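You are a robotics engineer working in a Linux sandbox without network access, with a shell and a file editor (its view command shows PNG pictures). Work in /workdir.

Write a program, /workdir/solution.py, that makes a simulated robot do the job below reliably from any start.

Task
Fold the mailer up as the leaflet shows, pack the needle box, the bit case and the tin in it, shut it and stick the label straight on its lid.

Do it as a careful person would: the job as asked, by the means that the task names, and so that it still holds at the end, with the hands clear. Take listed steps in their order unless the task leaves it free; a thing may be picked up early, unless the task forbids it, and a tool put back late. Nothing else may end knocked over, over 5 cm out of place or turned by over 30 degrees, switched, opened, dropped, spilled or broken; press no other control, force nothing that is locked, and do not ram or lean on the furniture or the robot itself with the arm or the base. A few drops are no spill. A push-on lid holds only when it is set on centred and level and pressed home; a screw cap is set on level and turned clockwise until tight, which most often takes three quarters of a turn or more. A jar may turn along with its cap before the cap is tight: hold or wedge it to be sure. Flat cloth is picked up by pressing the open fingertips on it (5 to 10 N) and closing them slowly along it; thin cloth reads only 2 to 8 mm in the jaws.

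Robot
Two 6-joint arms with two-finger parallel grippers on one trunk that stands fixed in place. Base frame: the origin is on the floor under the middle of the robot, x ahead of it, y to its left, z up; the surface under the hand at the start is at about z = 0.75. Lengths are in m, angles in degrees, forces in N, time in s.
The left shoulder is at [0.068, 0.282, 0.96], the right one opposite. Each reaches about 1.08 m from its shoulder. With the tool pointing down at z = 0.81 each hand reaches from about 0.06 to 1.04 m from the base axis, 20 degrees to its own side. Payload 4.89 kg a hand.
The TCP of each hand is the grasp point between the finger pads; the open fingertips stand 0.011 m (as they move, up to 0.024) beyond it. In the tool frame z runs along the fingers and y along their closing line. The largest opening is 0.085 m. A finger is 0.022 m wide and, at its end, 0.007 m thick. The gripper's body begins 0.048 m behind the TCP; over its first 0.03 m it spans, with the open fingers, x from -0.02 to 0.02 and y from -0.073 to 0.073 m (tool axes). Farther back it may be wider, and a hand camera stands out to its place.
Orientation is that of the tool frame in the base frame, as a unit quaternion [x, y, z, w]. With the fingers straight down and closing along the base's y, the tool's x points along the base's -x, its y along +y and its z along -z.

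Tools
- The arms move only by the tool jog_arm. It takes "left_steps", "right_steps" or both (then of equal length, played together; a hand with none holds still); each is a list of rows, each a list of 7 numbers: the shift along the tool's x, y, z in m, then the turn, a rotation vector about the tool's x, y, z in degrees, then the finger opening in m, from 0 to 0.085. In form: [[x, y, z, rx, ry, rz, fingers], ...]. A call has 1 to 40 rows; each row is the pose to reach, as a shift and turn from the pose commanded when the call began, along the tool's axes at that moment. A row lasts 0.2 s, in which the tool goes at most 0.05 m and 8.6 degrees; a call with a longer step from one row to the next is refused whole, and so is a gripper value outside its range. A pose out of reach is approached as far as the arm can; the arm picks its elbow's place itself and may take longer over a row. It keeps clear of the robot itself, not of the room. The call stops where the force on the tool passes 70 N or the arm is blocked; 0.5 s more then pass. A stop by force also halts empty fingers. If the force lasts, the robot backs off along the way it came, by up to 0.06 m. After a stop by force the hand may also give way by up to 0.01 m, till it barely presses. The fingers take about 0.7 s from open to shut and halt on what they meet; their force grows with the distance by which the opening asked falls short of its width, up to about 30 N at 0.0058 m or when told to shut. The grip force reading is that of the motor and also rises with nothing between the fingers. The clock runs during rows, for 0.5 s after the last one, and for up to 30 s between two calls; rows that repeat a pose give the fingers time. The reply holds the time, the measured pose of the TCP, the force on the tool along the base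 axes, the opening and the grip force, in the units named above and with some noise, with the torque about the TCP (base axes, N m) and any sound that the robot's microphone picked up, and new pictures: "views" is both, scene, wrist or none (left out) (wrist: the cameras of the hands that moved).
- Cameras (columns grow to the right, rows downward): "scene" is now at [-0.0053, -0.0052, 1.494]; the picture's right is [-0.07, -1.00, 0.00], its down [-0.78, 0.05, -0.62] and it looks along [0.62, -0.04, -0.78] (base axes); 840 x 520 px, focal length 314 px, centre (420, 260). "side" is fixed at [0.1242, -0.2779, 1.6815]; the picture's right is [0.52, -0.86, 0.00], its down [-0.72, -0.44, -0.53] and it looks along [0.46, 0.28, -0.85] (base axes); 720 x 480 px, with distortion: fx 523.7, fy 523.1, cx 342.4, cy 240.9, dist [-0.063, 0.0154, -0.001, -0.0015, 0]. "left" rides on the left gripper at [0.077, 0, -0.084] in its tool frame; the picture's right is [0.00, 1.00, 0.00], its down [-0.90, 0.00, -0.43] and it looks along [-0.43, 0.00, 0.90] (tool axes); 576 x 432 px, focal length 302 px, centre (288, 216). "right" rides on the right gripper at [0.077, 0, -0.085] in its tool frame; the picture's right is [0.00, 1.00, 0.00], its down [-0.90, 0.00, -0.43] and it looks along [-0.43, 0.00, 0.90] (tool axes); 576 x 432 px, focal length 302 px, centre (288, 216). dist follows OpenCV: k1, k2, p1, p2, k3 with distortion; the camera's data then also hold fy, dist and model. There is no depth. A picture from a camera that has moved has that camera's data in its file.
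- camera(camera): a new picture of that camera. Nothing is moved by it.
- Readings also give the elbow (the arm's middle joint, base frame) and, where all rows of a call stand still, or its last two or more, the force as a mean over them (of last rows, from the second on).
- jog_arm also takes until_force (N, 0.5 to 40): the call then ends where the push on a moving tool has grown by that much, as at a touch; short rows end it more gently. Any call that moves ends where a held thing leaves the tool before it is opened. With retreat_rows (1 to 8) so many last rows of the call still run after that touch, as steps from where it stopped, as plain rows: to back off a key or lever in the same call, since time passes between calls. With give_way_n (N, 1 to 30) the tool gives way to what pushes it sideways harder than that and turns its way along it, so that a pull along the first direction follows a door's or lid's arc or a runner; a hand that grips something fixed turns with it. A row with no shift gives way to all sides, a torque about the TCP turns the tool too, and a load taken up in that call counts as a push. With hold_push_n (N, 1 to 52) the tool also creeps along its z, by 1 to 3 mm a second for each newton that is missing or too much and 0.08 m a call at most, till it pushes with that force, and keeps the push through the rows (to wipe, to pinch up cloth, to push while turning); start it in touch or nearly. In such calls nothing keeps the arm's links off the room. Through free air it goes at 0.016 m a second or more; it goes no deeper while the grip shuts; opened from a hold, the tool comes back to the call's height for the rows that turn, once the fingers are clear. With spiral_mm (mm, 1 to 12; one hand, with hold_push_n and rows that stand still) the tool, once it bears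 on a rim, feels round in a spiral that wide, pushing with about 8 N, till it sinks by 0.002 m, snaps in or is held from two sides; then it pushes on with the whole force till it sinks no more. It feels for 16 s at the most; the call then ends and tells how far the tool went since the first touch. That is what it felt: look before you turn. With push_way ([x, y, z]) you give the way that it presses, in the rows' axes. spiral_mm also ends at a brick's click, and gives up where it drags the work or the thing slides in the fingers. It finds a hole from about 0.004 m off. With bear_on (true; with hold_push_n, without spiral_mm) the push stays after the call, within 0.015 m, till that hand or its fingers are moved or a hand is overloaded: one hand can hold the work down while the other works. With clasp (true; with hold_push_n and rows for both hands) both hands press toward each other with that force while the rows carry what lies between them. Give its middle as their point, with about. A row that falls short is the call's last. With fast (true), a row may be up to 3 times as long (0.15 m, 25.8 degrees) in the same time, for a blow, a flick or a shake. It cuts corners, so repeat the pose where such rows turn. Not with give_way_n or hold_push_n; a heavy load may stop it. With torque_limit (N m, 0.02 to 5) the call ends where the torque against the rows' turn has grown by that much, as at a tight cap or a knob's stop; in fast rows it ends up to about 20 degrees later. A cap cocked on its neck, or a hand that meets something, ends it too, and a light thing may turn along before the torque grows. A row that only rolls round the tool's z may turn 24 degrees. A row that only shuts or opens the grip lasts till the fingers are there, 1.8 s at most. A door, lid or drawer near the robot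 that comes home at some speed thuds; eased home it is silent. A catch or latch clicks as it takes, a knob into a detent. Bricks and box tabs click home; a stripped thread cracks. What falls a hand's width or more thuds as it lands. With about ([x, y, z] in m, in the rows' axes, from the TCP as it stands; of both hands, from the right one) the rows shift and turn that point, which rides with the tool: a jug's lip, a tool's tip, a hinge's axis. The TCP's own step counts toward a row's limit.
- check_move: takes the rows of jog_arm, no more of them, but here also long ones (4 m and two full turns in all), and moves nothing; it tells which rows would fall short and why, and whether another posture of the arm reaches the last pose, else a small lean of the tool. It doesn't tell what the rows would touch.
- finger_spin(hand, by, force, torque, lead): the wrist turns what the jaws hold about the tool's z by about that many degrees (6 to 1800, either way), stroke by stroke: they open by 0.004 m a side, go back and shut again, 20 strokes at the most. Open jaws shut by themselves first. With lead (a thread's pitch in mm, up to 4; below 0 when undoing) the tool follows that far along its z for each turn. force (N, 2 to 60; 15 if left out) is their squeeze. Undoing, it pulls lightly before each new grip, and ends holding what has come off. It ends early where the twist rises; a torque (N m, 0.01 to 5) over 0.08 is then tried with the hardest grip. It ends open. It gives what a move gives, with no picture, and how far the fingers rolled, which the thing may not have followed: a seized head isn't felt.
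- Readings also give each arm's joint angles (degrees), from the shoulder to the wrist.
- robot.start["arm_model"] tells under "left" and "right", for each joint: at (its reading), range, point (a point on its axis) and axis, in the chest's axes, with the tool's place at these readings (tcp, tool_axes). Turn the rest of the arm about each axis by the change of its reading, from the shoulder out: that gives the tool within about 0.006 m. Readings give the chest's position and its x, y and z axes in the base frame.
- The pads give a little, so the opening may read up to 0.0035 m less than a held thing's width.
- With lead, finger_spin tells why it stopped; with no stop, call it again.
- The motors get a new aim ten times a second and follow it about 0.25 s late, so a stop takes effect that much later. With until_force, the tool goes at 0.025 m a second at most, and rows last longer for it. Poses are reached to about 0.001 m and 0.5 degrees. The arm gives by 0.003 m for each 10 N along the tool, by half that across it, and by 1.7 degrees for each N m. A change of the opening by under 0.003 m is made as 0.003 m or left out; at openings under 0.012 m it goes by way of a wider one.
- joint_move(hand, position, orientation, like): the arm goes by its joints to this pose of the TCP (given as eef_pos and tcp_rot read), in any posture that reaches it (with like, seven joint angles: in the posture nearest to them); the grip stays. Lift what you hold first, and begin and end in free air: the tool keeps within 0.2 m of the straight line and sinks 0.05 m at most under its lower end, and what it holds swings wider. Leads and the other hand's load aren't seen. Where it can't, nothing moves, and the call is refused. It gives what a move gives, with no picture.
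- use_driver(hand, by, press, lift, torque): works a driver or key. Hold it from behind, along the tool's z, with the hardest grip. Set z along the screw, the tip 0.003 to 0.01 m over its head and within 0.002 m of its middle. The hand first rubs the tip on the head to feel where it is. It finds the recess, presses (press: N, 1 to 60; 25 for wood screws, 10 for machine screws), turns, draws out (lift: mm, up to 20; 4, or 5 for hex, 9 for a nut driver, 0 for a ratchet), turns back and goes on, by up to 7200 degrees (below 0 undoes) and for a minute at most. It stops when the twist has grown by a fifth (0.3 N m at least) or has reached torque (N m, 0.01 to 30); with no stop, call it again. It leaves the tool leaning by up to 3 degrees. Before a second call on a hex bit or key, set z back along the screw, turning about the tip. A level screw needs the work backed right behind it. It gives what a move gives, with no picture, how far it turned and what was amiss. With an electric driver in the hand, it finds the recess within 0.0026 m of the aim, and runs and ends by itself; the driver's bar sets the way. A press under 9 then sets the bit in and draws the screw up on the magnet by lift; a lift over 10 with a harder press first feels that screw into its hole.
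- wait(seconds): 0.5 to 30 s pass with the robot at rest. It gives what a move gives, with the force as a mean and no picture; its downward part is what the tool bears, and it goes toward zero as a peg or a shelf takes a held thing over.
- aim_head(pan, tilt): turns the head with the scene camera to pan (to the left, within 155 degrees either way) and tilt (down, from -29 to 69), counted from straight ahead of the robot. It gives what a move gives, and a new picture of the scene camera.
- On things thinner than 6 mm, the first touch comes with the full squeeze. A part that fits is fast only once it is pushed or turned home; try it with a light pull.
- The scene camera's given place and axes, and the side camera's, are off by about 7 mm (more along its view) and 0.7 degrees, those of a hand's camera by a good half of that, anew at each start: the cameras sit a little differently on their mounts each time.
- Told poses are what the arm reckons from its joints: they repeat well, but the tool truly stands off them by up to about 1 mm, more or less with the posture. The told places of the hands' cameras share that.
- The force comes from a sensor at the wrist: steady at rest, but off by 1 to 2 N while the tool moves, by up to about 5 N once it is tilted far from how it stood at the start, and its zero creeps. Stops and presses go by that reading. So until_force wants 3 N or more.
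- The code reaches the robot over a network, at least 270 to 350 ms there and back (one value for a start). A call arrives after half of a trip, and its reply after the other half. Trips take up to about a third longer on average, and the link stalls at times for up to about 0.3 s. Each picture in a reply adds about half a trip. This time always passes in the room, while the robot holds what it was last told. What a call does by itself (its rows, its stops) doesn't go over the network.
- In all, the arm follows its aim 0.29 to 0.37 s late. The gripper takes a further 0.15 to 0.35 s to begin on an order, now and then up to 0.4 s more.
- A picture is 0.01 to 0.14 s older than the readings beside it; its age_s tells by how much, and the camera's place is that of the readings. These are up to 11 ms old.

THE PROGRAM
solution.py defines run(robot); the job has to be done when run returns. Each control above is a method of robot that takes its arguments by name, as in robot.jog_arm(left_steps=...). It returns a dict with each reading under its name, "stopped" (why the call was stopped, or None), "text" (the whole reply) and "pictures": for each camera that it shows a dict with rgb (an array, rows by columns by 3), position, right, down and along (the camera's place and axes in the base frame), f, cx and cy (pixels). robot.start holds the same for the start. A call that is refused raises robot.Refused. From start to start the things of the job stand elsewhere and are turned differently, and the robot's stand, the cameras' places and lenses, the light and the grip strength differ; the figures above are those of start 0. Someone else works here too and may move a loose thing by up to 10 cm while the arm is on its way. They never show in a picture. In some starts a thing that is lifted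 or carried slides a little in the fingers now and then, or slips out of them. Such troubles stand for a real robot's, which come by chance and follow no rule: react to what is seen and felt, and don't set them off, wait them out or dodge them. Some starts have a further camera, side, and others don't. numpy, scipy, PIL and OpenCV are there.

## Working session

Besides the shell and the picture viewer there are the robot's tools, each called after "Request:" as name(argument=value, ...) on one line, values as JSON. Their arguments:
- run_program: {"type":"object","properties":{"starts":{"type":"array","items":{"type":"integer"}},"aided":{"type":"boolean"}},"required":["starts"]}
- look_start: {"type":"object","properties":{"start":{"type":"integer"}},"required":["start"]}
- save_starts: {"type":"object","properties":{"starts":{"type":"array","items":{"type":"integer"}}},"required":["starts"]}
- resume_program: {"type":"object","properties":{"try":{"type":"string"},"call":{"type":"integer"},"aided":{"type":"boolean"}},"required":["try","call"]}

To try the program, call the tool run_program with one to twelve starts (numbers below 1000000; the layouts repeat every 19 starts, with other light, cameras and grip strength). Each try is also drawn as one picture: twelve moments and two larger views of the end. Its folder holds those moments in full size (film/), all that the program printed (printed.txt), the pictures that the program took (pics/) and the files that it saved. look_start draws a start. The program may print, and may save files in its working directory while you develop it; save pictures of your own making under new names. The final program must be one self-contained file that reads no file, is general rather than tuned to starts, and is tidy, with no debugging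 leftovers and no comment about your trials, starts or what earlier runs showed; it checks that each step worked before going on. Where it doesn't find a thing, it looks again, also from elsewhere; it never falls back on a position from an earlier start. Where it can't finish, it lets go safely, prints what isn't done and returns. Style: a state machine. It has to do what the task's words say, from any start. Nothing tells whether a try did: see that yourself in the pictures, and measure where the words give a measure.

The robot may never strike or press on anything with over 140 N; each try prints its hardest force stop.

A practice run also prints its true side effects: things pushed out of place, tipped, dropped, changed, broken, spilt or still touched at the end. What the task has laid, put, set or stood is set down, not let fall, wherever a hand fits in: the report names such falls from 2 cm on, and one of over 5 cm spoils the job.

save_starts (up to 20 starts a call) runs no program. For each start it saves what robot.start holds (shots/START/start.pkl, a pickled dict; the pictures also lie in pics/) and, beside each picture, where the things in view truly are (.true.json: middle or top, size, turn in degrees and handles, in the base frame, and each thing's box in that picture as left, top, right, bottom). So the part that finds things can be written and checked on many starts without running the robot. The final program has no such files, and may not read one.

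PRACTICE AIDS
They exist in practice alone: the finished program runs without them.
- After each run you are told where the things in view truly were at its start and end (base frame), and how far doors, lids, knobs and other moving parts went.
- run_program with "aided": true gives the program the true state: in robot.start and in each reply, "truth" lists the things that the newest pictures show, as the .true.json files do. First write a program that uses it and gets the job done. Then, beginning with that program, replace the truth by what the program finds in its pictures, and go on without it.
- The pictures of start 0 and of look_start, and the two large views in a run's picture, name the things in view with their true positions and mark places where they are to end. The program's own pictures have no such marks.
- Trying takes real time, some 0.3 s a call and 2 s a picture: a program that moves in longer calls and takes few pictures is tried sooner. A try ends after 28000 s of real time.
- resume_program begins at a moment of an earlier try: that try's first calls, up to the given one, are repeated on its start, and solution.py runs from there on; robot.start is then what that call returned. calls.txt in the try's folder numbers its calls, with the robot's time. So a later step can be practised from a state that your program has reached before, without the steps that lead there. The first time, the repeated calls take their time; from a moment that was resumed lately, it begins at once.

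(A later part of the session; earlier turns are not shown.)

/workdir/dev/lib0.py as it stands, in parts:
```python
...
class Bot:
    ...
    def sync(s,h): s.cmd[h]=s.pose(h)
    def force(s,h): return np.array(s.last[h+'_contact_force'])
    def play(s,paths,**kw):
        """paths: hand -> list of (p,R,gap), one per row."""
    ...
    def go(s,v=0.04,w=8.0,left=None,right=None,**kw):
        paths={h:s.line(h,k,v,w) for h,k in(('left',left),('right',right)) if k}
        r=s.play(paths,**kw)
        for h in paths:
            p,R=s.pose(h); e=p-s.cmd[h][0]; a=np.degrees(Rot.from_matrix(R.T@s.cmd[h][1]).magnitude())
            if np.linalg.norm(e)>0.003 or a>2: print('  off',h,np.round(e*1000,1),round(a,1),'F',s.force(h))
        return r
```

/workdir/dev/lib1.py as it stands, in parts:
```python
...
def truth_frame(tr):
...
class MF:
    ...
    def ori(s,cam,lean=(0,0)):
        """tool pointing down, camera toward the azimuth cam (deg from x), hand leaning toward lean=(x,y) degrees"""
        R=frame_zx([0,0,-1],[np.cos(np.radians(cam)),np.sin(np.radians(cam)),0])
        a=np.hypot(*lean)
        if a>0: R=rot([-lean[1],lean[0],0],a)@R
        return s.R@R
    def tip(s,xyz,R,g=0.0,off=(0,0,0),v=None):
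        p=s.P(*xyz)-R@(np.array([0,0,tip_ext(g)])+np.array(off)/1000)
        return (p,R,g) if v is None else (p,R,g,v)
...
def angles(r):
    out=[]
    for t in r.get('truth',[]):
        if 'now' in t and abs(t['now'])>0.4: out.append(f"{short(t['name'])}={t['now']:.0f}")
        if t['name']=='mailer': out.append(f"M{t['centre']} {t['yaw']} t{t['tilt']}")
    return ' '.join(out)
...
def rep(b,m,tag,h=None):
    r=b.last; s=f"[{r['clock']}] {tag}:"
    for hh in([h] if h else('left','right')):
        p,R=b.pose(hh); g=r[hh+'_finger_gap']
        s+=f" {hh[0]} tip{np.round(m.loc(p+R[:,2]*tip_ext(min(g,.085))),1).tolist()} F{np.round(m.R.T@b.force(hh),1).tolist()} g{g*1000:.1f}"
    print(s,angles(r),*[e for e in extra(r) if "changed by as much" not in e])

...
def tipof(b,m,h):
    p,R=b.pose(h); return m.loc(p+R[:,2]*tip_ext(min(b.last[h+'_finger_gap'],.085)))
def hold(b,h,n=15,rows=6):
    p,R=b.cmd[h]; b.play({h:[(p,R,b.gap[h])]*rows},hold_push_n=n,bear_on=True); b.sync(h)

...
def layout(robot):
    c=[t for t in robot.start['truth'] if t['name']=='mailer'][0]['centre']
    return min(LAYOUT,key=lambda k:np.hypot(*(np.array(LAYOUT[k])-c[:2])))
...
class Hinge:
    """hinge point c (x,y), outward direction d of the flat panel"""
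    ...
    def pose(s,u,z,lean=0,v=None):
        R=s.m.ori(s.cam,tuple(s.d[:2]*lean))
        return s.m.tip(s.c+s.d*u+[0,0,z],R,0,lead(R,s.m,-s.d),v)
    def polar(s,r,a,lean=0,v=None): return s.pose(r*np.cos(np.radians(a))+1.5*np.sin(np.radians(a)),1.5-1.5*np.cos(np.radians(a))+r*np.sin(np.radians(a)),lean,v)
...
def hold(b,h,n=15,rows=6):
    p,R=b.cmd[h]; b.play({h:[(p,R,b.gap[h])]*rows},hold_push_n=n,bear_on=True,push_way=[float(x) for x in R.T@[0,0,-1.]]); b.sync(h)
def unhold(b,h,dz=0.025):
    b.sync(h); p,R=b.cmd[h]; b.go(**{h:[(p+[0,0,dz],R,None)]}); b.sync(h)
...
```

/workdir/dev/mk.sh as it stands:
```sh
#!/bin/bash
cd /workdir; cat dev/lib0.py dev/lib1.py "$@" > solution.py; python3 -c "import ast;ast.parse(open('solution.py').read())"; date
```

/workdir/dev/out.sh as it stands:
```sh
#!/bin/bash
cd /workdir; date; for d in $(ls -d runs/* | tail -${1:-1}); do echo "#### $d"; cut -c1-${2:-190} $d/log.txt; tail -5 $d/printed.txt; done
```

```bash
/workdir/dev/out.sh 3
```

```text
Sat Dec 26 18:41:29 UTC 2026
#### runs/007_start12
[9.6] hold: l tip[125.0, 0.6, 6.6] F[-4.4, -5.1, 29.7] g0.0 M[0.521, 0.069, 0.752] -82.0 t0
[17.8] force arc: r tip[246.5, 0.5, 22.1] F[4.1, 0.9, 0.0] g0.0 M[0.521, 0.069, 0.752] -82.0 t0 RIW=9 RWT=10
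  r 65.7 z0 -0.1
[19.1] arc 26.0: r tip[243.3, 0.5, 28.2] F[5.8, 0.5, 0.5] g0.0 M[0.521, 0.069, 0.752] -82.0 t0 RIW=13 RWT=13
[20.6] arc 38.0: r tip[234.4, 0.7, 36.0] F[6.8, 1.9, 1.7] g0.0 M[0.521, 0.069, 0.752] -82.0 t0 RIW=22 RWT=16
[22.8] arc 62.0: r tip[206.6, -0.4, 40.7] F[2.2, 0.8, -1.0] g0.0 M[0.521, 0.069, 0.752] -82.0 t0 RIW=29 RWT=32
[24.6] released: r tip[266.4, 0.2, 20.5] F[0.2, 0.1, -0.1] g0.0 M[0.521, 0.069, 0.752] -82.0 t0 RWT=10 RIW=10
  off left [  0.1  -0.2 -12.8] 0.5 F [ 0.6  0.8 -0.1]
[29.7] hold: l tip[104.5, 0.2, 9.2] F[-6.2, -3.8, 29.0] g0.0 M[0.521, 0.069, 0.752] -82.0 t0 RIW=10 RWT=10
[34.4] pushed 130: r tip[152.4, -0.2, 39.6] F[2.5, 0.4, 0.5] g0.0 M[0.521, 0.069, 0.751] -82.0 t0 RIW=26 ROW=8 RWT=100
  off left [  0.1  -1.2 -12.7] 0.9 F [ 1.4  1.9 -0.2]
[39.7] over 145: r tip[142.6, 0.2, 32.4] F[2.0, -1.7, 4.8] g0.0 M[0.523, 0.116, 0.752] -86.0 t0 RIW=16 RWT=64
  off right [ 0.9 -0.9 13.5] 0.9 F [ -5.5 -10.3  31.3]
[41.4] over 160: r tip[138.3, 1.0, 32.6] F[9.4, -6.9, 31.3] g0.0 M[0.523, 0.116, 0.752] -86.0 t0 RIW=24 RWT=61
  off right [ 2.5 -1.8 16.3] 1.0 F [ -1.4 -10.4  30.1]
[43.1] over 168: r tip[137.3, 2.6, 28.7] F[10.1, -2.9, 30.1] g0.0 M[0.525, 0.12, 0.752] -86.0 t0 RIW=69 RWT=18 ROW=-1
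[44.6] flat: r tip[137.4, 3.7, 29.1] F[1.7, -1.1, 5.7] g0.0 M[0.526, 0.121, 0.752] -86.0 t0 RIW=67 RWT=18
[48.1] released: r tip[268.7, -0.9, 21.7] F[0.1, 0.4, 0.1] g0.0 M[0.524, 0.123, 0.752] -87.0 t0 RIW=43 RWT=25
#### runs/007_start15
[9.6] hold: l tip[19.8, -84.0, 7.5] F[-3.5, -6.9, 29.5] g0.0 M[0.632, -0.062, 0.751] -87.0 t0
[17.9] force arc: r tip[153.1, -84.6, 16.2] F[3.2, 0.1, -0.7] g0.0 M[0.633, -0.062, 0.751] -87.0 t0 RFE=19
  r 49.3 z0 -0.5
[20.1] arc 26.0: r tip[149.3, -85.0, 19.4] F[0.0, 0.5, 0.2] g0.0 M[0.633, -0.062, 0.752] -87.0 t0 RFE=3
[21.7] arc 38.0: r tip[143.1, -84.8, 24.8] F[-0.4, 0.0, 0.5] g0.0 M[0.633, -0.062, 0.752] -87.0 t0 RFE=3
[23.1] arc 46.0: r tip[137.7, -84.4, 28.6] F[0.2, 0.1, -0.1] g0.0 M[0.633, -0.062, 0.752] -87.0 t0 RFE=3
[24.8] released: r tip[188.8, -84.7, 19.6] F[-0.2, 0.2, -0.1] g0.0 M[0.633, -0.062, 0.752] -87.0 t0 RFE=4
[29.5] pushed 110: r tip[93.5, -84.7, 35.3] F[0.1, 0.1, 0.2] g0.0 M[0.633, -0.062, 0.752] -87.0 t0 RFE=4
[40.5] waited: r tip[93.5, -84.7, 35.4] F[0.1, 0.1, 0.3] g0.0 M[0.633, -0.062, 0.752] -87.0 t0 RFE=4
[43.5] released: r tip[189.6, -84.5, 21.7] F[0.0, 0.1, -0.4] g0.0 M[0.633, -0.062, 0.752] -87.0 t0 RFE=4
[48.0] pushed 110: r tip[93.3, -85.1, 35.1] F[0.0, 0.0, 0.2] g0.0 M[0.633, -0.062, 0.752] -87.0 t0 RFE=4
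[51.1] released: r tip[189.4, -84.8, 21.9] F[-0.2, -0.1, 0.5] g0.0 M[0.633, -0.062, 0.752] -87.0 t0 RFE=4
[56.0] pushed 130: r tip[82.0, -85.3, 29.0] F[0.0, 0.0, -0.1] g0.0 M[0.633, -0.062, 0.752] -87.0 t0 RFE=4
  off left [ -1.   -0.2 -15.1] 0.8 F [ 0.3  0.1 -2.2]
[62.1] over 145: r tip[74.5, -84.0, 23.7] F[-0.3, -0.1, -0.3] g0.0 M[0.633, -0.061, 0.752] -87.0 t0 RFE=4
[63.9] over 160: r tip[69.8, -84.8, 14.8] F[0.2, -0.0, 0.0] g0.0 M[0.633, -0.061, 0.752] -87.0 t0 RFE=4
[65.6] over 168: r tip[68.1, -84.6, 9.8] F[0.1, -0.3, 0.3] g0.0 M[0.633, -0.061, 0.752] -87.0 t0 RFE=4
[68.0] flat: r tip[67.2, -84.6, 2.8] F[-0.6, 0.4, 1.3] g0.0 M[0.633, -0.061, 0.752] -87.0 t0 RFE=4
[71.5] released: r tip[191.0, -85.1, 23.8] F[-0.3, 0.5, 0.0] g0.0 M[0.633, -0.061, 0.752] -87.0 t0 RFE=4
#### runs/007_start4
[8.8] hold: l tip[25.0, -0.1, 6.0] F[-2.2, -7.5, 30.7] g0.0 M[0.556, -0.055, 0.751] -92.0 t0
[17.3] force arc: r tip[25.6, -125.1, 22.8] F[-0.0, 0.2, -0.2] g0.0 M[0.557, -0.055, 0.751] -92.0 t0
  r 63.7 z0 -0.3
[19.6] arc 26.0: r tip[24.9, -121.8, 25.9] F[0.8, 0.2, 0.5] g0.0 M[0.557, -0.055, 0.751] -92.0 t0
[21.1] arc 38.0: r tip[25.0, -112.0, 32.7] F[1.8, 0.6, 1.1] g0.0 M[0.557, -0.055, 0.751] -92.0 t0
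[23.3] arc 62.0: r tip[24.3, -87.4, 38.0] F[1.6, 0.5, 1.1] g0.0 M[0.557, -0.055, 0.751] -92.0 t0
[25.4] released: r tip[24.8, -148.6, 19.5] F[1.6, 1.0, 1.8] g0.0 M[0.557, -0.055, 0.751] -92.0 t0
[29.3] pushed 90: r tip[25.0, -66.0, 48.9] F[0.6, -0.1, 0.6] g0.0 M[0.557, -0.055, 0.751] -92.0 t0
[32.2] released: r tip[25.0, -149.5, 22.6] F[0.6, 0.8, 0.9] g0.0 M[0.557, -0.055, 0.751] -92.0 t0
  off left [ -1.8   0.  -12.8] 0.2 F [ 0.4 -0.7 -0.1]
[37.4] hold: l tip[-20.2, 35.3, 7.1] F[-0.4, -8.7, 31.5] g0.0 M[0.557, -0.055, 0.751] -92.0 t0
[42.0] pushed 130: r tip[25.3, -33.3, 38.4] F[0.8, 0.1, 0.9] g0.0 M[0.557, -0.055, 0.751] -92.0 t0
  off left [ -0.4  -0.5 -11.8] 0.5 F [ 0.4 -0.8 -0.4]
[48.0] over 145: r tip[25.3, -24.8, 30.3] F[0.4, 0.4, 1.0] g0.0 M[0.557, -0.055, 0.752] -92.0 t0
[49.8] over 160: r tip[24.9, -17.9, 19.0] F[0.7, 0.1, 0.8] g0.0 M[0.557, -0.055, 0.752] -92.0 t0
[51.6] over 168: r tip[25.2, -16.3, 12.4] F[0.7, 0.1, 0.8] g0.0 M[0.557, -0.055, 0.752] -92.0 t0
[54.2] flat: r tip[25.2, -15.2, 3.3] F[-0.0, 0.3, 1.8] g0.0 M[0.558, -0.055, 0.751] -92.0 t0
[57.8] released: r tip[24.1, -149.9, 24.5] F[0.5, 0.2, 0.5] g0.0 M[0.558, -0.055, 0.751] -92.0 t0
```

```bash
cd /workdir
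sed -i "s/={t\['now'\]:.0f}/={t['now']:.1f}/" dev/lib1.py
cat > dev/e2.py <<'E'
def run(robot):
    b=Bot(robot); k=layout(robot)
    m=MF(*truth_frame(robot.start['truth']))
    def holder(x,y,lean,first=False):
        RL=m.ori(180,lean)
        if not first: unhold(b,'left')
        b.go(left=([m.tip((x,y,120),RL)] if first else [])+[m.tip((x,y,15),RL),m.tip((x,y,8),RL)]); hold(b,'left',35); rep(b,m,'hold','left')
    def release(H,r,a,lean):
        b.go(right=[H.polar(r,x,lean) for x in np.arange(a-8,max(a*.4-15,15),-10)]+[H.pose(85,25,lean)],views='scene'); rep(b,m,'released','right')
    def push(H,r,a,lean=10):
        b.go(right=[H.pose(80,8,lean)]+[H.polar(r,x,lean) for x in np.arange(10,a+.1,8)]+[H.polar(r,a,lean)]*2,views='scene'); rep(b,m,f'pushed {a}','right')
    H=Hinge(m,(25,-54),(0,-1),-90 if k==4 else 0); L=68.5; h='right'; N=12 if k==4 else 9
    b.go(right=[H.pose(100,200)])
    holder(25,-5,(-20,12),True)
    b.go(**{h:[H.pose(L+3,60),H.pose(L+3,2.5)]},views='scene')
    b.go(**{h:[H.pose(L+3,-5)]},v=0.001,until_force=3); b.sync(h); z0=tipof(b,m,h)[2]
    r=L-2
    for i in range(4):
        b.play({h:[H.pose(r,z0-0.3)]*3}); rep(b,m,f'pre {r:.1f}',h); F=m.R.T@b.force(h)
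        if -F[1]>N-2: break
        r-=min(2,(N+F[1])/3.5)
    for a in (1.5,3,5,7,9,11,13,15,18,21,24,28,32,36,40,45):
        b.play({h:[H.polar(r,a)]*2}); F=m.R.T@b.force(h); n=-F[1]*np.cos(np.radians(a))+F[2]*np.sin(np.radians(a)); f=-F[1]*np.sin(np.radians(a))-F[2]*np.cos(np.radians(a))
        rep(b,m,f'{a} r{r:.1f} N{n:.1f} f{f:.1f}',h)
        if n<0.8 and f<0.8: return
        r-=np.clip((N-n)/5,-1,1)
    b.go(right=[H.pose(80,45)]); rep(b,m,'released',h)
    push(H,50,90)
    holder(-20,38,(-25,22))
    b.go(right=[H.polar(50,x,10) for x in (98,106,114,120,120)]); rep(b,m,'120',h)
    unhold(b,'left',0.03); b.go(left=[m.tip((-60,100,120),m.ori(180))])
    a0=120
    for a in(130,140,150,160,168):
        b.go(right=[H.polar(50,x,5) for x in np.linspace(a0,a,3)[1:]]+[H.polar(50,a,5)]); rep(b,m,f'over {a}','right'); a0=a
        if b.force(h)[2]>10: break
    release(H,50,a,5)
E
dev/mk.sh dev/e2.py
```

```text
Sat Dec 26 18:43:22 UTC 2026
```

Request:
run_program(starts=[4,16], aided=true)

```text
start 4: the program ran to its end; ended at 34 s after 19 calls; force stops 0; side effects: sk box is still touched; picture: runs/008_start4/film.png
truly, at the start (base frame, m): mailer middle [0.556, -0.055, 0.752], turned -92.0 degrees; needle box middle [0.53, 0.261, 0.759], turned 130.0 degrees; mailer inside top [0.56, -0.055, 0.753], turned -92.0 degrees; bit case middle [0.663, 0.202, 0.758], turned 38.0 degrees; tin middle [0.766, 0.273, 0.758], turned 42.0 degrees; label middle [0.564, -0.394, 0.826], turned -69.0 degrees; mailer left inner wall middle [0.564, 0.151, 0.752], turned to -0.0 degrees (shut 90.0, open 0.0); mailer left wall top middle [0.562, 0.115, 0.752], turned to -0.0 degrees (shut 90.0, open 0.0); mailer left outer wall middle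 [0.561, 0.077, 0.752], turned to 0.0 degrees (shut 90.0, open 0.0); label feeder middle [0.621, -0.372, 0.787], turned -69.0 degrees; mailer left back ear middle [0.647, 0.06, 0.752], turned to -0.0 degrees (shut 90.0, open 0.0); mailer right back ear middle [0.638, -0.177, 0.752], turned to -0.0 degrees (shut 90.0, open 0.0); mailer right wall top middle [0.549, -0.225, 0.752], turned to -0.0 degrees (shut 90.0, open 0.0); mailer right inner wall middle [0.548, -0.261, 0.752], turned to -0.0 degrees (shut 90.0, open 0.0); mailer right outer wall middle [0.551, -0.187, 0.752], turned to 0.0 degrees (shut 90.0, open 0.0); mailer left front ear middle [0.474, 0.067, 0.752], turned to 0.0 degrees (shut 90.0, open 0.0)
truly, at the end (base frame, m): mailer middle [0.558, -0.055, 0.751], turned -92.0 degrees; needle box middle [0.53, 0.261, 0.759], turned 130.0 degrees; mailer inside top [0.562, -0.055, 0.753], turned -92.0 degrees; bit case middle [0.663, 0.202, 0.758], turned 38.0 degrees; tin middle [0.766, 0.273, 0.758], turned 42.0 degrees; label middle [0.564, -0.394, 0.826], turned -69.0 degrees; mailer front wall middle [0.471, -0.052, 0.752], turned to 1.4 degrees (shut 90.0, open 0.0); mailer back wall middle [0.646, -0.059, 0.751], turned to 0.0 degrees (shut 90.0, open 0.0); mailer right front ear middle [0.467, -0.171, 0.752], turned to 0.0 degrees (shut 90.0, open 0.0); mailer right outer wall middle [0.553, -0.188, 0.752], turned to 0.1 degrees (shut 90.0, open 0.0); mailer right back ear middle [0.64, -0.177, 0.752], turned to 0.0 degrees (shut 90.0, open 0.0); mailer left outer wall middle [0.563, 0.077, 0.751], turned to 0.0 degrees (shut 90.0, open 0.0); mailer right wall top middle [0.552, -0.225, 0.752], turned to -0.0 degrees (shut 90.0, open 0.0);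 mailer left front ear middle [0.476, 0.067, 0.752], turned to 0.0 degrees (shut 90.0, open 0.0); mailer left back ear middle [0.649, 0.06, 0.752], turned to 0.0 degrees (shut 90.0, open 0.0); mailer lid middle [0.733, -0.062, 0.752], turned to 0.0 degrees (shut 90.0, open 0.0)
truly, parts that move: mailer left inner wall turns from 90 (shut) to 0 (open) degrees: -0 at the start, -0 to -0 on the way, -0 at the end; mailer left wall top turns from 90 (shut) to 0 (open) degrees: -0 at the start, -0 to -0 on the way, -0 at the end; mailer left outer wall turns from 90 (shut) to 0 (open) degrees: 0 at the start, 0 to 0 on the way, 0 at the end; mailer left back ear turns from 90 (shut) to 0 (open) degrees: -0 at the start, -0 to -0 on the way, 0 at the end; mailer right back ear turns from 90 (shut) to 0 (open) degrees: -0 at the start, -0 to -0 on the way, 0 at the end; mailer right wall top turns from 90 (shut) to 0 (open) degrees: -0 at the start, -0 to -0 on the way, -0 at the end; mailer right inner wall turns from 90 (shut) to 0 (open) degrees: -0 at the start, -0 to -0 on the way, -0 at the end; mailer right outer wall turns from 90 (shut) to 0 (open) degrees: 0 at the start, 0 to 0.1 on the way, 0.1 at the end

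start 16: the program ran to its end; ended at 72 s after 39 calls; force stops 0; side effects: none; picture: runs/008_start16/film.png
truly, at the start (base frame, m): mailer middle [0.54, -0.085, 0.752], turned -95.0 degrees; needle box middle [0.489, 0.248, 0.759], turned -67.0 degrees; mailer inside top [0.544, -0.085, 0.753], turned -95.0 degrees; bit case middle [0.656, 0.175, 0.758], turned 102.0 degrees; tin middle [0.678, 0.311, 0.758], turned 72.0 degrees; label middle [0.654, -0.323, 0.826], turned -89.0 degrees; mailer right outer wall middle [0.528, -0.217, 0.752], turned to 0.0 degrees (shut 90.0, open 0.0); mailer right wall top middle [0.525, -0.254, 0.752], turned to -0.0 degrees (shut 90.0, open 0.0); mailer right inner wall middle [0.522, -0.291, 0.752], turned to -0.0 degrees (shut 90.0, open 0.0); mailer right front ear middle [0.443, -0.196, 0.752], turned to 0.0 degrees (shut 90.0, open 0.0); mailer right back ear middle [0.616, -0.211, 0.752], turned to -0.0 degrees (shut 90.0, open 0.0); mailer front wall middle [0.453, -0.077, 0.752], turned to -0.0 degrees (shut 90.0, open 0.0); mailer back wall middle [0.628, -0.093, 0.752], turned to 0.0 degrees (shut 90.0, open 0.0); label feeder middle [0.715, -0.322, 0.787], turned -89.0 degrees; mailer right lid wing middle [0.704, -0.212, 0.751], turned to 0.0 degrees (shut 90.0, open 0.0); mailer lid middle [0.714, -0.1, 0.751], turned to 0.0 degrees (shut 90.0, open 0.0)
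truly, at the end (base frame, m): mailer middle [0.584, -0.089, 0.751], turned -93.0 degrees; needle box middle [0.489, 0.248, 0.759], turned -67.0 degrees; mailer inside top [0.588, -0.089, 0.753], turned -93.0 degrees; bit case middle [0.656, 0.175, 0.758], turned 103.0 degrees; tin middle [0.678, 0.311, 0.758], turned 72.0 degrees; label middle [0.654, -0.323, 0.826], turned -89.0 degrees; mailer front wall middle [0.504, -0.086, 0.774], turned to 41.4 degrees (shut 90.0, open 0.0); mailer right front ear middle [0.5, -0.204, 0.773], turned to 0.0 degrees (shut 90.0, open 0.0); mailer back wall middle [0.672, -0.093, 0.751], turned to 0.0 degrees (shut 90.0, open 0.0); mailer left back ear middle [0.675, 0.026, 0.752], turned to 0.2 degrees (shut 90.0, open 0.0); mailer left outer wall middle [0.59, 0.043, 0.752], turned to 0.1 degrees (shut 90.0, open 0.0); mailer left front ear middle [0.511, 0.033, 0.773], turned to -0.0 degrees (shut 90.0, open 0.0); mailer left wall top middle [0.591, 0.08, 0.752], turned to -0.1 degrees (shut 90.0, open 0.0); mailer left lid wing middle [0.763, 0.015, 0.752], turned to 0.0 degrees (shut 90.0, open 0.0); mailer lid middle [0.758, -0.097, 0.752], turned to 0.1 degrees (shut 90.0, open 0.0); mailer left inner wall middle [0.593, 0.117, 0.752], turned to -0.1 degrees (shut 90.0, open 0.0)
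truly, parts that move: mailer right outer wall turns from 90 (shut) to 0 (open) degrees: 0 at the start, 0 to 0.5 on the way, 0.1 at the end; mailer right wall top turns from 90 (shut) to 0 (open) degrees: -0 at the start, -0.1 to -0 on the way, -0.1 at the end; mailer right inner wall turns from 90 (shut) to 0 (open) degrees: -0 at the start, -0 to -0 on the way, -0 at the end; mailer right front ear turns from 90 (shut) to 0 (open) degrees: 0 at the start, 0 to 0 on the way, 0 at the end; mailer right back ear turns from 90 (shut) to 0 (open) degrees: -0 at the start, -0 to 0.2 on the way, 0.2 at the end; mailer front wall turns from 90 (shut) to 0 (open) degrees: -0 at the start, -0 to 82.7 on the way, 41.4 at the end; mailer back wall turns from 90 (shut) to 0 (open) degrees: 0 at the start, 0 to 0 on the way, 0 at the end; mailer right lid wing turns from 90 (shut) to 0 (open) degrees: 0 at the start, 0 to 0 on the way, 0 at the end
```

```bash
/workdir/dev/out.sh 2 | sed 's/ g0.0//'
```

```text
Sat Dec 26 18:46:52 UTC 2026
#### runs/008_start16
[10.0] hold: l tip[25.1, -4.4, 6.0] F[-1.8, -10.0, 33.4] M[0.54, -0.085, 0.751] -95.0 t0
[16.0] pre 66.5: r tip[25.3, -127.7, -0.2] F[-0.3, -1.3, 1.5] M[0.54, -0.085, 0.751] -95.0 t0
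[17.6] pre 64.5: r tip[25.0, -127.1, -0.1] F[0.3, -3.3, 2.9] M[0.54, -0.085, 0.751] -95.0 t0
[19.1] pre 62.9: r tip[25.0, -126.7, -0.1] F[1.3, -6.3, 3.9] M[0.54, -0.085, 0.751] -95.0 t0
[20.7] pre 62.1: r tip[24.9, -126.3, -0.4] F[0.7, -9.1, 4.5] M[0.54, -0.085, 0.751] -95.0 t0
[22.2] 1.5 r62.1 N6.5 f0.4: r tip[25.3, -126.2, 0.1] F[-2.4, -6.5, -0.2] M[0.54, -0.085, 0.751] -95.0 t0 FW=0.5
[23.6] 3 r61.6 N7.7 f1.4: r tip[25.4, -126.0, 1.5] F[0.8, -7.8, -1.0] M[0.54, -0.085, 0.751] -95.0 t0 FW=1.5
[25.0] 5 r61.3 N8.0 f1.6: r tip[25.4, -125.5, 3.5] F[0.8, -8.1, -0.9] M[0.54, -0.085, 0.751] -95.0 t0 FW=3.2
[26.4] 7 r61.1 N8.0 f2.0: r tip[25.2, -125.5, 5.5] F[0.9, -8.2, -1.0] M[0.541, -0.085, 0.751] -95.0 t0 FW=4.9
[27.8] 9 r60.9 N7.3 f2.6: r tip[25.2, -125.2, 7.6] F[0.1, -7.6, -1.4] M[0.541, -0.085, 0.751] -95.0 t0 FW=6.7
[29.2] 11 r60.6 N9.0 f3.1: r tip[25.3, -124.5, 9.3] F[1.2, -9.4, -1.3] M[0.541, -0.085, 0.751] -95.0 t0 FW=8.4
[30.7] 13 r60.6 N7.7 f3.5: r tip[25.4, -124.2, 11.5] F[1.0, -8.3, -1.7] M[0.541, -0.085, 0.751] -95.0 t0 FW=10.1
[32.1] 15 r60.3 N9.3 f4.3: r tip[25.5, -123.3, 13.2] F[1.8, -10.1, -1.7] M[0.541, -0.085, 0.751] -95.0 t0 FW=11.7
[33.6] 18 r60.4 N8.3 f5.0: r tip[25.5, -122.9, 16.6] F[1.2, -9.4, -2.2] M[0.541, -0.085, 0.751] -95.0 t0 FW=14.5
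[35.0] 21 r60.3 N8.3 f5.0: r tip[25.4, -121.7, 19.7] F[-1.4, -9.6, -1.7] M[0.541, -0.085, 0.751] -95.0 t0 FW=17.1
[36.4] 24 r60.1 N7.4 f5.0: r tip[25.6, -120.6, 22.7] F[1.8, -8.8, -1.6] M[0.541, -0.085, 0.751] -95.0 t0 FW=19.9
[37.9] 28 r59.8 N8.6 f5.4: r tip[25.5, -119.0, 26.9] F[1.6, -10.1, -0.7] M[0.541, -0.085, 0.751] -95.0 t0 FW=23.8
[39.3] 32 r59.7 N8.8 f5.9: r tip[25.5, -116.9, 30.6] F[1.5, -10.6, -0.3] M[0.541, -0.086, 0.751] -95.0 t0 FW=27.2
[40.6] 36 r59.7 N10.5 f5.7: r tip[25.5, -114.3, 34.5] F[-1.4, -11.9, 1.6] M[0.542, -0.086, 0.751] -95.0 t0 FW=31.2
[42.0] 40 r60.0 N9.8 f5.6: r tip[25.6, -111.8, 38.7] F[2.3, -11.1, 2.0] M[0.542, -0.086, 0.751] -95.0 t0 FW=35.2
[43.4] 45 r60.2 N11.1 f5.0: r tip[25.6, -108.5, 42.9] F[1.5, -11.4, 4.3] M[0.542, -0.086, 0.751] -95.0 t0 FW=39.7
[45.5] released: r tip[25.6, -141.0, 44.9] F[0.0, -0.3, -0.2] M[0.542, -0.086, 0.751] -95.0 t0 FW=15.1
[49.5] pushed 90: r tip[24.7, -61.5, 50.4] F[-0.4, -4.3, 0.9] M[0.551, -0.086, 0.751] -95.0 t0 FW=82.7 ROW=0.5 LOW=0.7
  off left [ -6.2   0.  -17.7] 0.9 F [-0.8 -1.8 -0.1]
[54.6] hold: l tip[-20.1, 39.0, 6.9] F[-0.3, -9.7, 35.2] M[0.584, -0.089, 0.751] -93.0 t0 FW=41.4
[56.6] 120: r tip[25.2, -36.3, 43.9] F[0.0, -0.2, 0.3] M[0.584, -0.089, 0.751] -93.0 t0 FW=41.4
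  off left [ -1.4   0.1 -14.1] 0.7 F [-1.1 -1.3 -0.3]
[62.3] over 130: r tip[25.5, -29.7, 40.1] F[-0.1, -0.6, 0.2] M[0.584, -0.089, 0.751] -93.0 t0 FW=41.4
[63.9] over 140: r tip[26.1, -23.5, 33.8] F[-0.6, -0.5, 0.5] M[0.584, -0.089, 0.751] -93.0 t0 FW=41.4
[65.4] over 150: r tip[25.3, -18.5, 27.0] F[-0.4, -0.2, 0.4] M[0.584, -0.089, 0.751] -93.0 t0 FW=41.4
[67.1] over 160: r tip[25.7, -14.6, 18.9] F[0.1, -0.5, -0.1] M[0.584, -0.089, 0.751] -93.0 t0 FW=41.4
[68.6] over 168: r tip[25.5, -11.9, 12.3] F[-0.2, -0.2, 0.6] M[0.584, -0.089, 0.751] -93.0 t0 FW=41.4
[72.2] released: r tip[25.4, -145.4, 24.0] F[-0.1, 0.4, -0.4] M[0.584, -0.089, 0.751] -93.0 t0 FW=41.4
#### runs/008_start4
[9.1] hold: l tip[25.2, -4.8, 5.9] F[-3.1, -8.8, 34.6] M[0.556, -0.055, 0.751] -92.0 t0
[15.1] pre 66.5: r tip[25.6, -132.7, -0.4] F[1.0, -2.4, 2.2] M[0.556, -0.055, 0.751] -92.0 t0
[16.7] pre 64.5: r tip[25.7, -132.6, -0.3] F[-0.5, -7.3, 3.5] M[0.556, -0.055, 0.751] -92.0 t0
[18.2] pre 63.2: r tip[25.6, -132.4, -0.3] F[2.3, -10.7, 4.6] M[0.556, -0.055, 0.751] -92.0 t0
[19.6] 1.5 r63.2 N9.0 f0.5: r tip[25.6, -132.1, -0.0] F[-0.8, -9.0, -0.3] M[0.557, -0.055, 0.751] -92.0 t0 FW=0.5
[21.0] 3 r62.6 N9.3 f0.9: r tip[25.5, -132.0, 1.3] F[1.8, -9.3, -0.4] M[0.557, -0.055, 0.751] -92.0 t0 FW=1.5
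[22.4] 5 r62.0 N10.2 f1.6: r tip[25.5, -131.2, 3.4] F[1.4, -10.3, -0.7] M[0.557, -0.055, 0.751] -92.0 t0 FW=3.1
[23.8] 7 r61.7 N9.2 f2.2: r tip[25.5, -130.8, 5.5] F[2.0, -9.4, -1.1] M[0.557, -0.055, 0.751] -92.0 t0 FW=5.0
[25.2] 9 r61.1 N10.9 f2.9: r tip[25.4, -130.4, 7.4] F[1.9, -11.2, -1.2] M[0.558, -0.055, 0.751] -92.0 t0 FW=6.5
[26.5] 11 r60.9 N11.3 f3.1: r tip[25.5, -130.0, 10.1] F[1.8, -11.6, -0.9] M[0.558, -0.055, 0.751] -92.0 t0 FW=8.9
[27.9] 13 r60.7 N10.7 f3.5: r tip[25.5, -129.6, 11.8] F[1.5, -11.3, -1.0] M[0.558, -0.055, 0.751] -92.0 t0 FW=10.4
[29.3] 15 r60.5 N10.3 f4.1: r tip[25.6, -129.0, 13.5] F[1.3, -11.1, -1.3] M[0.558, -0.055, 0.751] -92.0 t0 FW=11.9
[30.7] 18 r60.2 N11.9 f4.7: r tip[25.6, -128.6, 16.3] F[1.2, -12.8, -0.8] M[0.558, -0.055, 0.751] -92.0 t0 FW=14.2
[32.1] 21 r60.1 N10.8 f4.7: r tip[25.3, -127.5, 20.3] F[0.8, -11.8, -0.5] M[0.558, -0.055, 0.751] -92.0 t0 FW=16.9
[33.5] 24 r59.9 N0.2 f-0.1: r tip[25.0, -121.3, 24.3] F[0.3, -0.1, 0.2] M[0.558, -0.055, 0.751] -92.0 t0 FW=1.4
```

```bash
cd /workdir
cat >> dev/lib1.py <<'E'
def lead(R,m,d,half=(11,5.3)):
    t=R.T@(m.R@np.array([d[0],d[1],0.]))
    return (np.sign(t[0])*half[0],0,0) if abs(t[0])>abs(t[1]) else (0,np.sign(t[1])*half[1],0)
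def edge_lift(b,h,H,L,top,pre=5.5):
    m=H.m
    b.go(**{h:[H.pose(L+4,60),H.pose(L+4,2.5)]},views='scene')
    b.go(**{h:[H.pose(L+4,-5)]},v=0.001,until_force=3); b.sync(h); z0=tipof(b,m,h)[2]
    r=L-pre
    b.play({h:[H.pose(u,z0-0.2) for u in(L+1,L-1,(L-1+r)/2,r,r)]}); rep(b,m,'pre',h)
    b.play({h:[H.polar(r-min(1,a/15),a) for a in [1,2.5,4.5]+list(np.arange(7,top+.1,3))]}); rep(b,m,'arc',h)
    b.go(**{h:[H.pose(L+12,L*np.sin(np.radians(top))-4)]}); rep(b,m,'let go',h)
def fold_pose(H,L,a,lean,s1=18):
    s=np.interp(a+lean,[55,90],[7,s1]); t=np.radians(a); u=np.radians(max(90-lean,a))
    return H.pose(L*np.cos(t)+1.5*np.sin(t)-s*np.cos(u),max(1.5+L*np.sin(t)-1.5*np.cos(t)-s*np.sin(u),1+11*np.sin(np.radians(lean))),lean)
E
cat > dev/e2.py <<'E'
def run(robot):
    b=Bot(robot); k=layout(robot); h='right'
    m=MF(*truth_frame(robot.start['truth']))
    def holder(x,y,R,g=0,n=45):
        b.go(left=[m.tip((x,y,120),R,g),m.tip((x,y,15),R,g),m.tip((x,y,9),R,g)]); hold(b,'left',n); rep(b,m,'hold','left')
    def over(H,L,seq,lean,s1):
        a0=10; p=H.pose(L+8,8,lean)
        b.go(right=[H.pose(L+15,25,lean),p])
        for a in seq:
            if a=='w': b.last=robot.wait(seconds=12); rep(b,m,'waited',h); continue
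            if a=='r': a=a0*0.45-12
            n=int(abs(a-a0)/9)+1
            b.play({h:[fold_pose(H,L,x,lean,s1) for x in np.linspace(a0,a,n+1)[1:]]+[fold_pose(H,L,a,lean,s1)]}); rep(b,m,f'to {a:.0f}',h); a0=a
            if np.linalg.norm(b.force(h))>25: break
        b.play({h:[fold_pose(H,L,x,lean,s1) for x in np.linspace(a0,30,12)[1:]]},views='scene'); rep(b,m,'released',h)
    b.go(right=[m.tip((100,-150,200),m.ori(0))])
    if k==4:
        H=Hinge(m,(25,-54),(0,-1),0); L=68.5
        holder(25,32,m.ori(-90,(0,40)),0.05)
        edge_lift(b,h,H,L,40); over(H,L,[50,90,110,'r',110,'w','r',130,'r',145,160,170,176],28,18)
    if k==15:
        H=Hinge(m,(95,-85),(1,0),90 if 0 else -90); L=49
        holder(15,-85,m.ori(180,(-35,0)),0.03,30)
        edge_lift(b,h,H,L,46,4.5); over(H,L,[50,90,110,'r',110,'w','r',130,'r',145,160,170,176],28,12)
    if k==12:
        H=Hinge(m,(87,183),(1,0),-90); L=59
        holder(0,183,m.ori(180,(-35,0)),0.03,30)
        edge_lift(b,h,H,L,46,4.5); over(H,L,[50,90,110,'r',130,'r',145,160,170,176],28,14)
E
dev/mk.sh dev/e2.py
```

```text
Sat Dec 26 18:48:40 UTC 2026
```

Request:
run_program(starts=[4,12,15], aided=true)

```text
start 4: the program ran to its end; ended at 70 s after 23 calls; force stops 0; side effects: sk box is still touched; picture: runs/009_start4/film.png
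truly, at the start (base frame, m): mailer middle [0.556, -0.055, 0.752], turned -92.0 degrees; needle box middle [0.53, 0.261, 0.759], turned 130.0 degrees; mailer inside top [0.56, -0.055, 0.753], turned -92.0 degrees; bit case middle [0.663, 0.202, 0.758], turned 38.0 degrees; tin middle [0.766, 0.273, 0.758], turned 42.0 degrees; label middle [0.564, -0.394, 0.826], turned -69.0 degrees; mailer left inner wall middle [0.564, 0.151, 0.752], turned to -0.0 degrees (shut 90.0, open 0.0); mailer left wall top middle [0.562, 0.115, 0.752], turned to -0.0 degrees (shut 90.0, open 0.0); mailer left outer wall middle [0.561, 0.077, 0.752], turned to 0.0 degrees (shut 90.0, open 0.0); label feeder middle [0.621, -0.372, 0.787], turned -69.0 degrees; mailer left back ear middle [0.647, 0.06, 0.752], turned to -0.0 degrees (shut 90.0, open 0.0); mailer right back ear middle [0.638, -0.177, 0.752], turned to -0.0 degrees (shut 90.0, open 0.0); mailer right wall top middle [0.549, -0.225, 0.752], turned to -0.0 degrees (shut 90.0, open 0.0); mailer right inner wall middle [0.548, -0.261, 0.752], turned to -0.0 degrees (shut 90.0, open 0.0); mailer right outer wall middle [0.551, -0.187, 0.752], turned to 0.0 degrees (shut 90.0, open 0.0); mailer left front ear middle [0.474, 0.067, 0.752], turned to 0.0 degrees (shut 90.0, open 0.0)
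truly, at the end (base frame, m): mailer middle [0.557, -0.055, 0.751], turned -92.0 degrees; needle box middle [0.53, 0.261, 0.759], turned 130.0 degrees; mailer inside top [0.561, -0.055, 0.753], turned -92.0 degrees; bit case middle [0.663, 0.202, 0.758], turned 38.0 degrees; tin middle [0.766, 0.273, 0.758], turned 42.0 degrees; label middle [0.564, -0.394, 0.826], turned -69.0 degrees; mailer back wall middle [0.645, -0.058, 0.751], turned to 0.0 degrees (shut 90.0, open 0.0); mailer front wall middle [0.504, -0.054, 0.785], turned to 91.0 degrees (shut 90.0, open 0.0); mailer right back ear middle [0.64, -0.177, 0.752], turned to 0.1 degrees (shut 90.0, open 0.0); mailer right front ear middle [0.485, -0.166, 0.784], turned to -39.8 degrees (shut 90.0, open 0.0); mailer right outer wall middle [0.553, -0.188, 0.752], turned to 0.1 degrees (shut 90.0, open 0.0); mailer lid middle [0.731, -0.061, 0.752], turned to -0.0 degrees (shut 90.0, open 0.0); mailer left front ear middle [0.492, 0.06, 0.784], turned to -39.8 degrees (shut 90.0, open 0.0); mailer left back ear middle [0.648, 0.06, 0.752], turned to 0.0 degrees (shut 90.0, open 0.0); mailer right wall top middle [0.551, -0.225, 0.752], turned to -0.0 degrees (shut 90.0, open 0.0); mailer right lid wing middle [0.727, -0.173, 0.752], turned to 0.0 degrees (shut 90.0, open 0.0)
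truly, parts that move: mailer left inner wall turns from 90 (shut) to 0 (open) degrees: -0 at the start, -0 to -0 on the way, -0 at the end; mailer left wall top turns from 90 (shut) to 0 (open) degrees: -0 at the start, -0 to -0 on the way, -0 at the end; mailer left outer wall turns from 90 (shut) to 0 (open) degrees: 0 at the start, 0 to 0 on the way, 0 at the end; mailer left back ear turns from 90 (shut) to 0 (open) degrees: -0 at the start, -0 to -0 on the way, 0 at the end; mailer right back ear turns from 90 (shut) to 0 (open) degrees: -0 at the start, -0 to 0.1 on the way, 0.1 at the end; mailer right wall top turns from 90 (shut) to 0 (open) degrees: -0 at the start, -0 to -0 on the way, -0 at the end; mailer right inner wall turns from 90 (shut) to 0 (open) degrees: -0 at the start, -0 to -0 on the way, -0 at the end; mailer right outer wall turns from 90 (shut) to 0 (open) degrees: 0 at the start, 0 to 0.1 on the way, 0.1 at the end

start 12: the program ran to its end; ended at 53 s after 20 calls; force stops 0; side effects: sk box lid is still touched; picture: runs/009_start12/film.png
truly, at the start (base frame, m): mailer middle [0.521, 0.069, 0.752], turned -82.0 degrees; needle box middle [0.41, 0.445, 0.759], turned -46.0 degrees; mailer inside top [0.525, 0.07, 0.753], turned -82.0 degrees; bit case middle [0.696, 0.316, 0.758], turned -15.0 degrees; tin middle [0.658, 0.397, 0.758], turned 58.0 degrees; label middle [0.633, -0.272, 0.826], turned -91.0 degrees; mailer right outer wall middle [0.54, -0.062, 0.752], turned to 0.0 degrees (shut 90.0, open 0.0); mailer right wall top middle [0.545, -0.099, 0.752], turned to -0.0 degrees (shut 90.0, open 0.0); mailer right back ear middle [0.624, -0.036, 0.752], turned to -0.0 degrees (shut 90.0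, open 0.0); mailer left inner wall middle [0.491, 0.273, 0.752], turned to -0.0 degrees (shut 90.0, open 0.0); mailer right inner wall middle [0.551, -0.135, 0.752], turned to -0.0 degrees (shut 90.0, open 0.0); mailer right front ear middle [0.452, -0.061, 0.752], turned to 0.0 degrees (shut 90.0, open 0.0); mailer left wall top middle [0.496, 0.237, 0.752], turned to -0.0 degrees (shut 90.0, open 0.0); mailer back wall middle [0.608, 0.082, 0.752], turned to 0.0 degrees (shut 90.0, open 0.0); mailer right lid wing middle [0.709, -0.017, 0.751], turned to 0.0 degrees (shut 90.0, open 0.0); mailer left back ear middle [0.589, 0.199, 0.752], turned to -0.0 degrees (shut 90.0, open 0.0)
truly, at the end (base frame, m): mailer middle [0.521, 0.069, 0.752], turned -82.0 degrees; needle box middle [0.41, 0.445, 0.759], turned -46.0 degrees; mailer inside top [0.525, 0.07, 0.753], turned -82.0 degrees; bit case middle [0.696, 0.316, 0.758], turned -15.0 degrees; tin middle [0.658, 0.397, 0.758], turned 58.0 degrees; label middle [0.633, -0.272, 0.826], turned -91.0 degrees; mailer lid middle [0.694, 0.095, 0.751], turned to 0.0 degrees (shut 90.0, open 0.0); mailer right lid wing middle [0.706, 0.011, 0.776], turned to 96.3 degrees (shut 90.0, open 0.0); mailer tuck flap middle [0.776, 0.107, 0.752], turned to 0.1 degrees (shut 90.0, open 0.0); mailer back wall middle [0.608, 0.082, 0.751], turned to -0.0 degrees (shut 90.0, open 0.0); mailer left lid wing middle [0.677, 0.205, 0.752], turned to 0.1 degrees (shut 90.0, open 0.0); mailer right back ear middle [0.624, -0.036, 0.752], turned to 0.1 degrees (shut 90.0, open 0.0); mailer left back ear middle [0.589, 0.199, 0.752], turned to 0.1 degrees (shut 90.0, open 0.0); mailer right wall top middle [0.546, -0.099, 0.752], turned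 to -0.0 degrees (shut 90.0, open 0.0); mailer right outer wall middle [0.54, -0.062, 0.752], turned to 0.0 degrees (shut 90.0, open 0.0); mailer right inner wall middle [0.551, -0.135, 0.752], turned to -0.0 degrees (shut 90.0, open 0.0)
truly, parts that move: mailer right outer wall turns from 90 (shut) to 0 (open) degrees: 0 at the start, 0 to 0 on the way, 0 at the end; mailer right wall top turns from 90 (shut) to 0 (open) degrees: -0 at the start, -0 to -0 on the way, -0 at the end; mailer right back ear turns from 90 (shut) to 0 (open) degrees: -0 at the start, -0 to 0.1 on the way, 0.1 at the end; mailer left inner wall turns from 90 (shut) to 0 (open) degrees: -0 at the start, -0 to -0 on the way, -0 at the end; mailer right inner wall turns from 90 (shut) to 0 (open) degrees: -0 at the start, -0 to -0 on the way, -0 at the end; mailer right front ear turns from 90 (shut) to 0 (open) degrees: 0 at the start, 0 to 0 on the way, 0 at the end; mailer left wall top turns from 90 (shut) to 0 (open) degrees: -0 at the start, -0 to -0 on the way, -0 at the end; mailer back wall turns from 90 (shut) to 0 (open) degrees: 0 at the start, 0 to 0 on the way, -0 at the end

start 15: the program ran to its end; ended at 71 s after 23 calls; force stops 0; side effects: sk box front is still touched; picture: runs/009_start15/film.png
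truly, at the start (base frame, m): mailer middle [0.632, -0.062, 0.752], turned -87.0 degrees; needle box middle [0.61, 0.32, 0.759], turned -118.0 degrees; mailer inside top [0.636, -0.061, 0.753], turned -87.0 degrees; bit case middle [0.772, 0.245, 0.758], turned 95.0 degrees; tin middle [0.741, 0.143, 0.758], turned 146.0 degrees; label middle [0.805, -0.351, 0.826], turned -92.0 degrees; mailer right inner wall middle [0.645, -0.268, 0.752], turned to -0.0 degrees (shut 90.0, open 0.0); mailer right wall top middle [0.643, -0.231, 0.752], turned to -0.0 degrees (shut 90.0, open 0.0); mailer right outer wall middle [0.641, -0.194, 0.752], turned to 0.0 degrees (shut 90.0, open 0.0); mailer right front ear middle [0.553, -0.185, 0.752], turned to 0.0 degrees (shut 90.0, open 0.0); mailer right back ear middle [0.726, -0.175, 0.752], turned to -0.0 degrees (shut 90.0, open 0.0); mailer left inner wall middle [0.62, 0.145, 0.752], turned to -0.0 degrees (shut 90.0, open 0.0); mailer front wall middle [0.545, -0.067, 0.752], turned to -0.0 degrees (shut 90.0, open 0.0); mailer left wall top middle [0.622, 0.108, 0.752], turned to -0.0 degrees (shut 90.0, open 0.0); mailer right lid wing middle [0.813, -0.163, 0.751], turned to 0.0 degrees (shut 90.0, open 0.0); mailer back wall middle [0.72, -0.056, 0.752], turned to 0.0 degrees (shut 90.0, open 0.0)
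truly, at the end (base frame, m): mailer middle [0.633, -0.062, 0.752], turned -86.0 degrees; needle box middle [0.61, 0.32, 0.759], turned -118.0 degrees; mailer inside top [0.637, -0.061, 0.753], turned -86.0 degrees; bit case middle [0.772, 0.245, 0.758], turned 95.0 degrees; tin middle [0.741, 0.143, 0.758], turned 146.0 degrees; label middle [0.805, -0.351, 0.826], turned -92.0 degrees; mailer front wall middle [0.545, -0.067, 0.751], turned to 0.0 degrees (shut 90.0, open 0.0); mailer right front ear middle [0.552, -0.159, 0.775], turned to 96.6 degrees (shut 90.0, open 0.0); mailer right wall top middle [0.643, -0.231, 0.752], turned to -0.0 degrees (shut 90.0, open 0.0); mailer right outer wall middle [0.641, -0.194, 0.752], turned to 0.0 degrees (shut 90.0, open 0.0); mailer right inner wall middle [0.645, -0.268, 0.752], turned to -0.0 degrees (shut 90.0, open 0.0); mailer left front ear middle [0.539, 0.052, 0.751], turned to 0.0 degrees (shut 90.0, open 0.0); mailer left outer wall middle [0.624, 0.071, 0.752], turned to 0.0 degrees (shut 90.0, open 0.0); mailer back wall middle [0.721, -0.056, 0.752], turned to -0.0 degrees (shut 90.0, open 0.0); mailer right back ear middle [0.726, -0.175, 0.752], turned to -0.0 degrees (shut 90.0, open 0.0); mailer left wall top middle [0.622, 0.108, 0.752], turned to -0.0 degrees (shut 90.0, open 0.0)
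truly, parts that move: mailer right inner wall turns from 90 (shut) to 0 (open) degrees: -0 at the start, -0 to -0 on the way, -0 at the end; mailer right wall top turns from 90 (shut) to 0 (open) degrees: -0 at the start, -0 to -0 on the way, -0 at the end; mailer right outer wall turns from 90 (shut) to 0 (open) degrees: 0 at the start, 0 to 0 on the way, 0 at the end; mailer right front ear turns from 90 (shut) to 0 (open) degrees: 0 at the start, 0 to 172 on the way, 96.6 at the end; mailer right back ear turns from 90 (shut) to 0 (open) degrees: -0 at the start, -0 to -0 on the way, -0 at the end; mailer left inner wall turns from 90 (shut) to 0 (open) degrees: -0 at the start, -0 to -0 on the way, -0 at the end; mailer front wall turns from 90 (shut) to 0 (open) degrees: -0 at the start, -0 to -0 on the way, 0 at the end; mailer left wall top turns from 90 (shut) to 0 (open) degrees: -0 at the start, -0 to -0 on the way, -0 at the end
```

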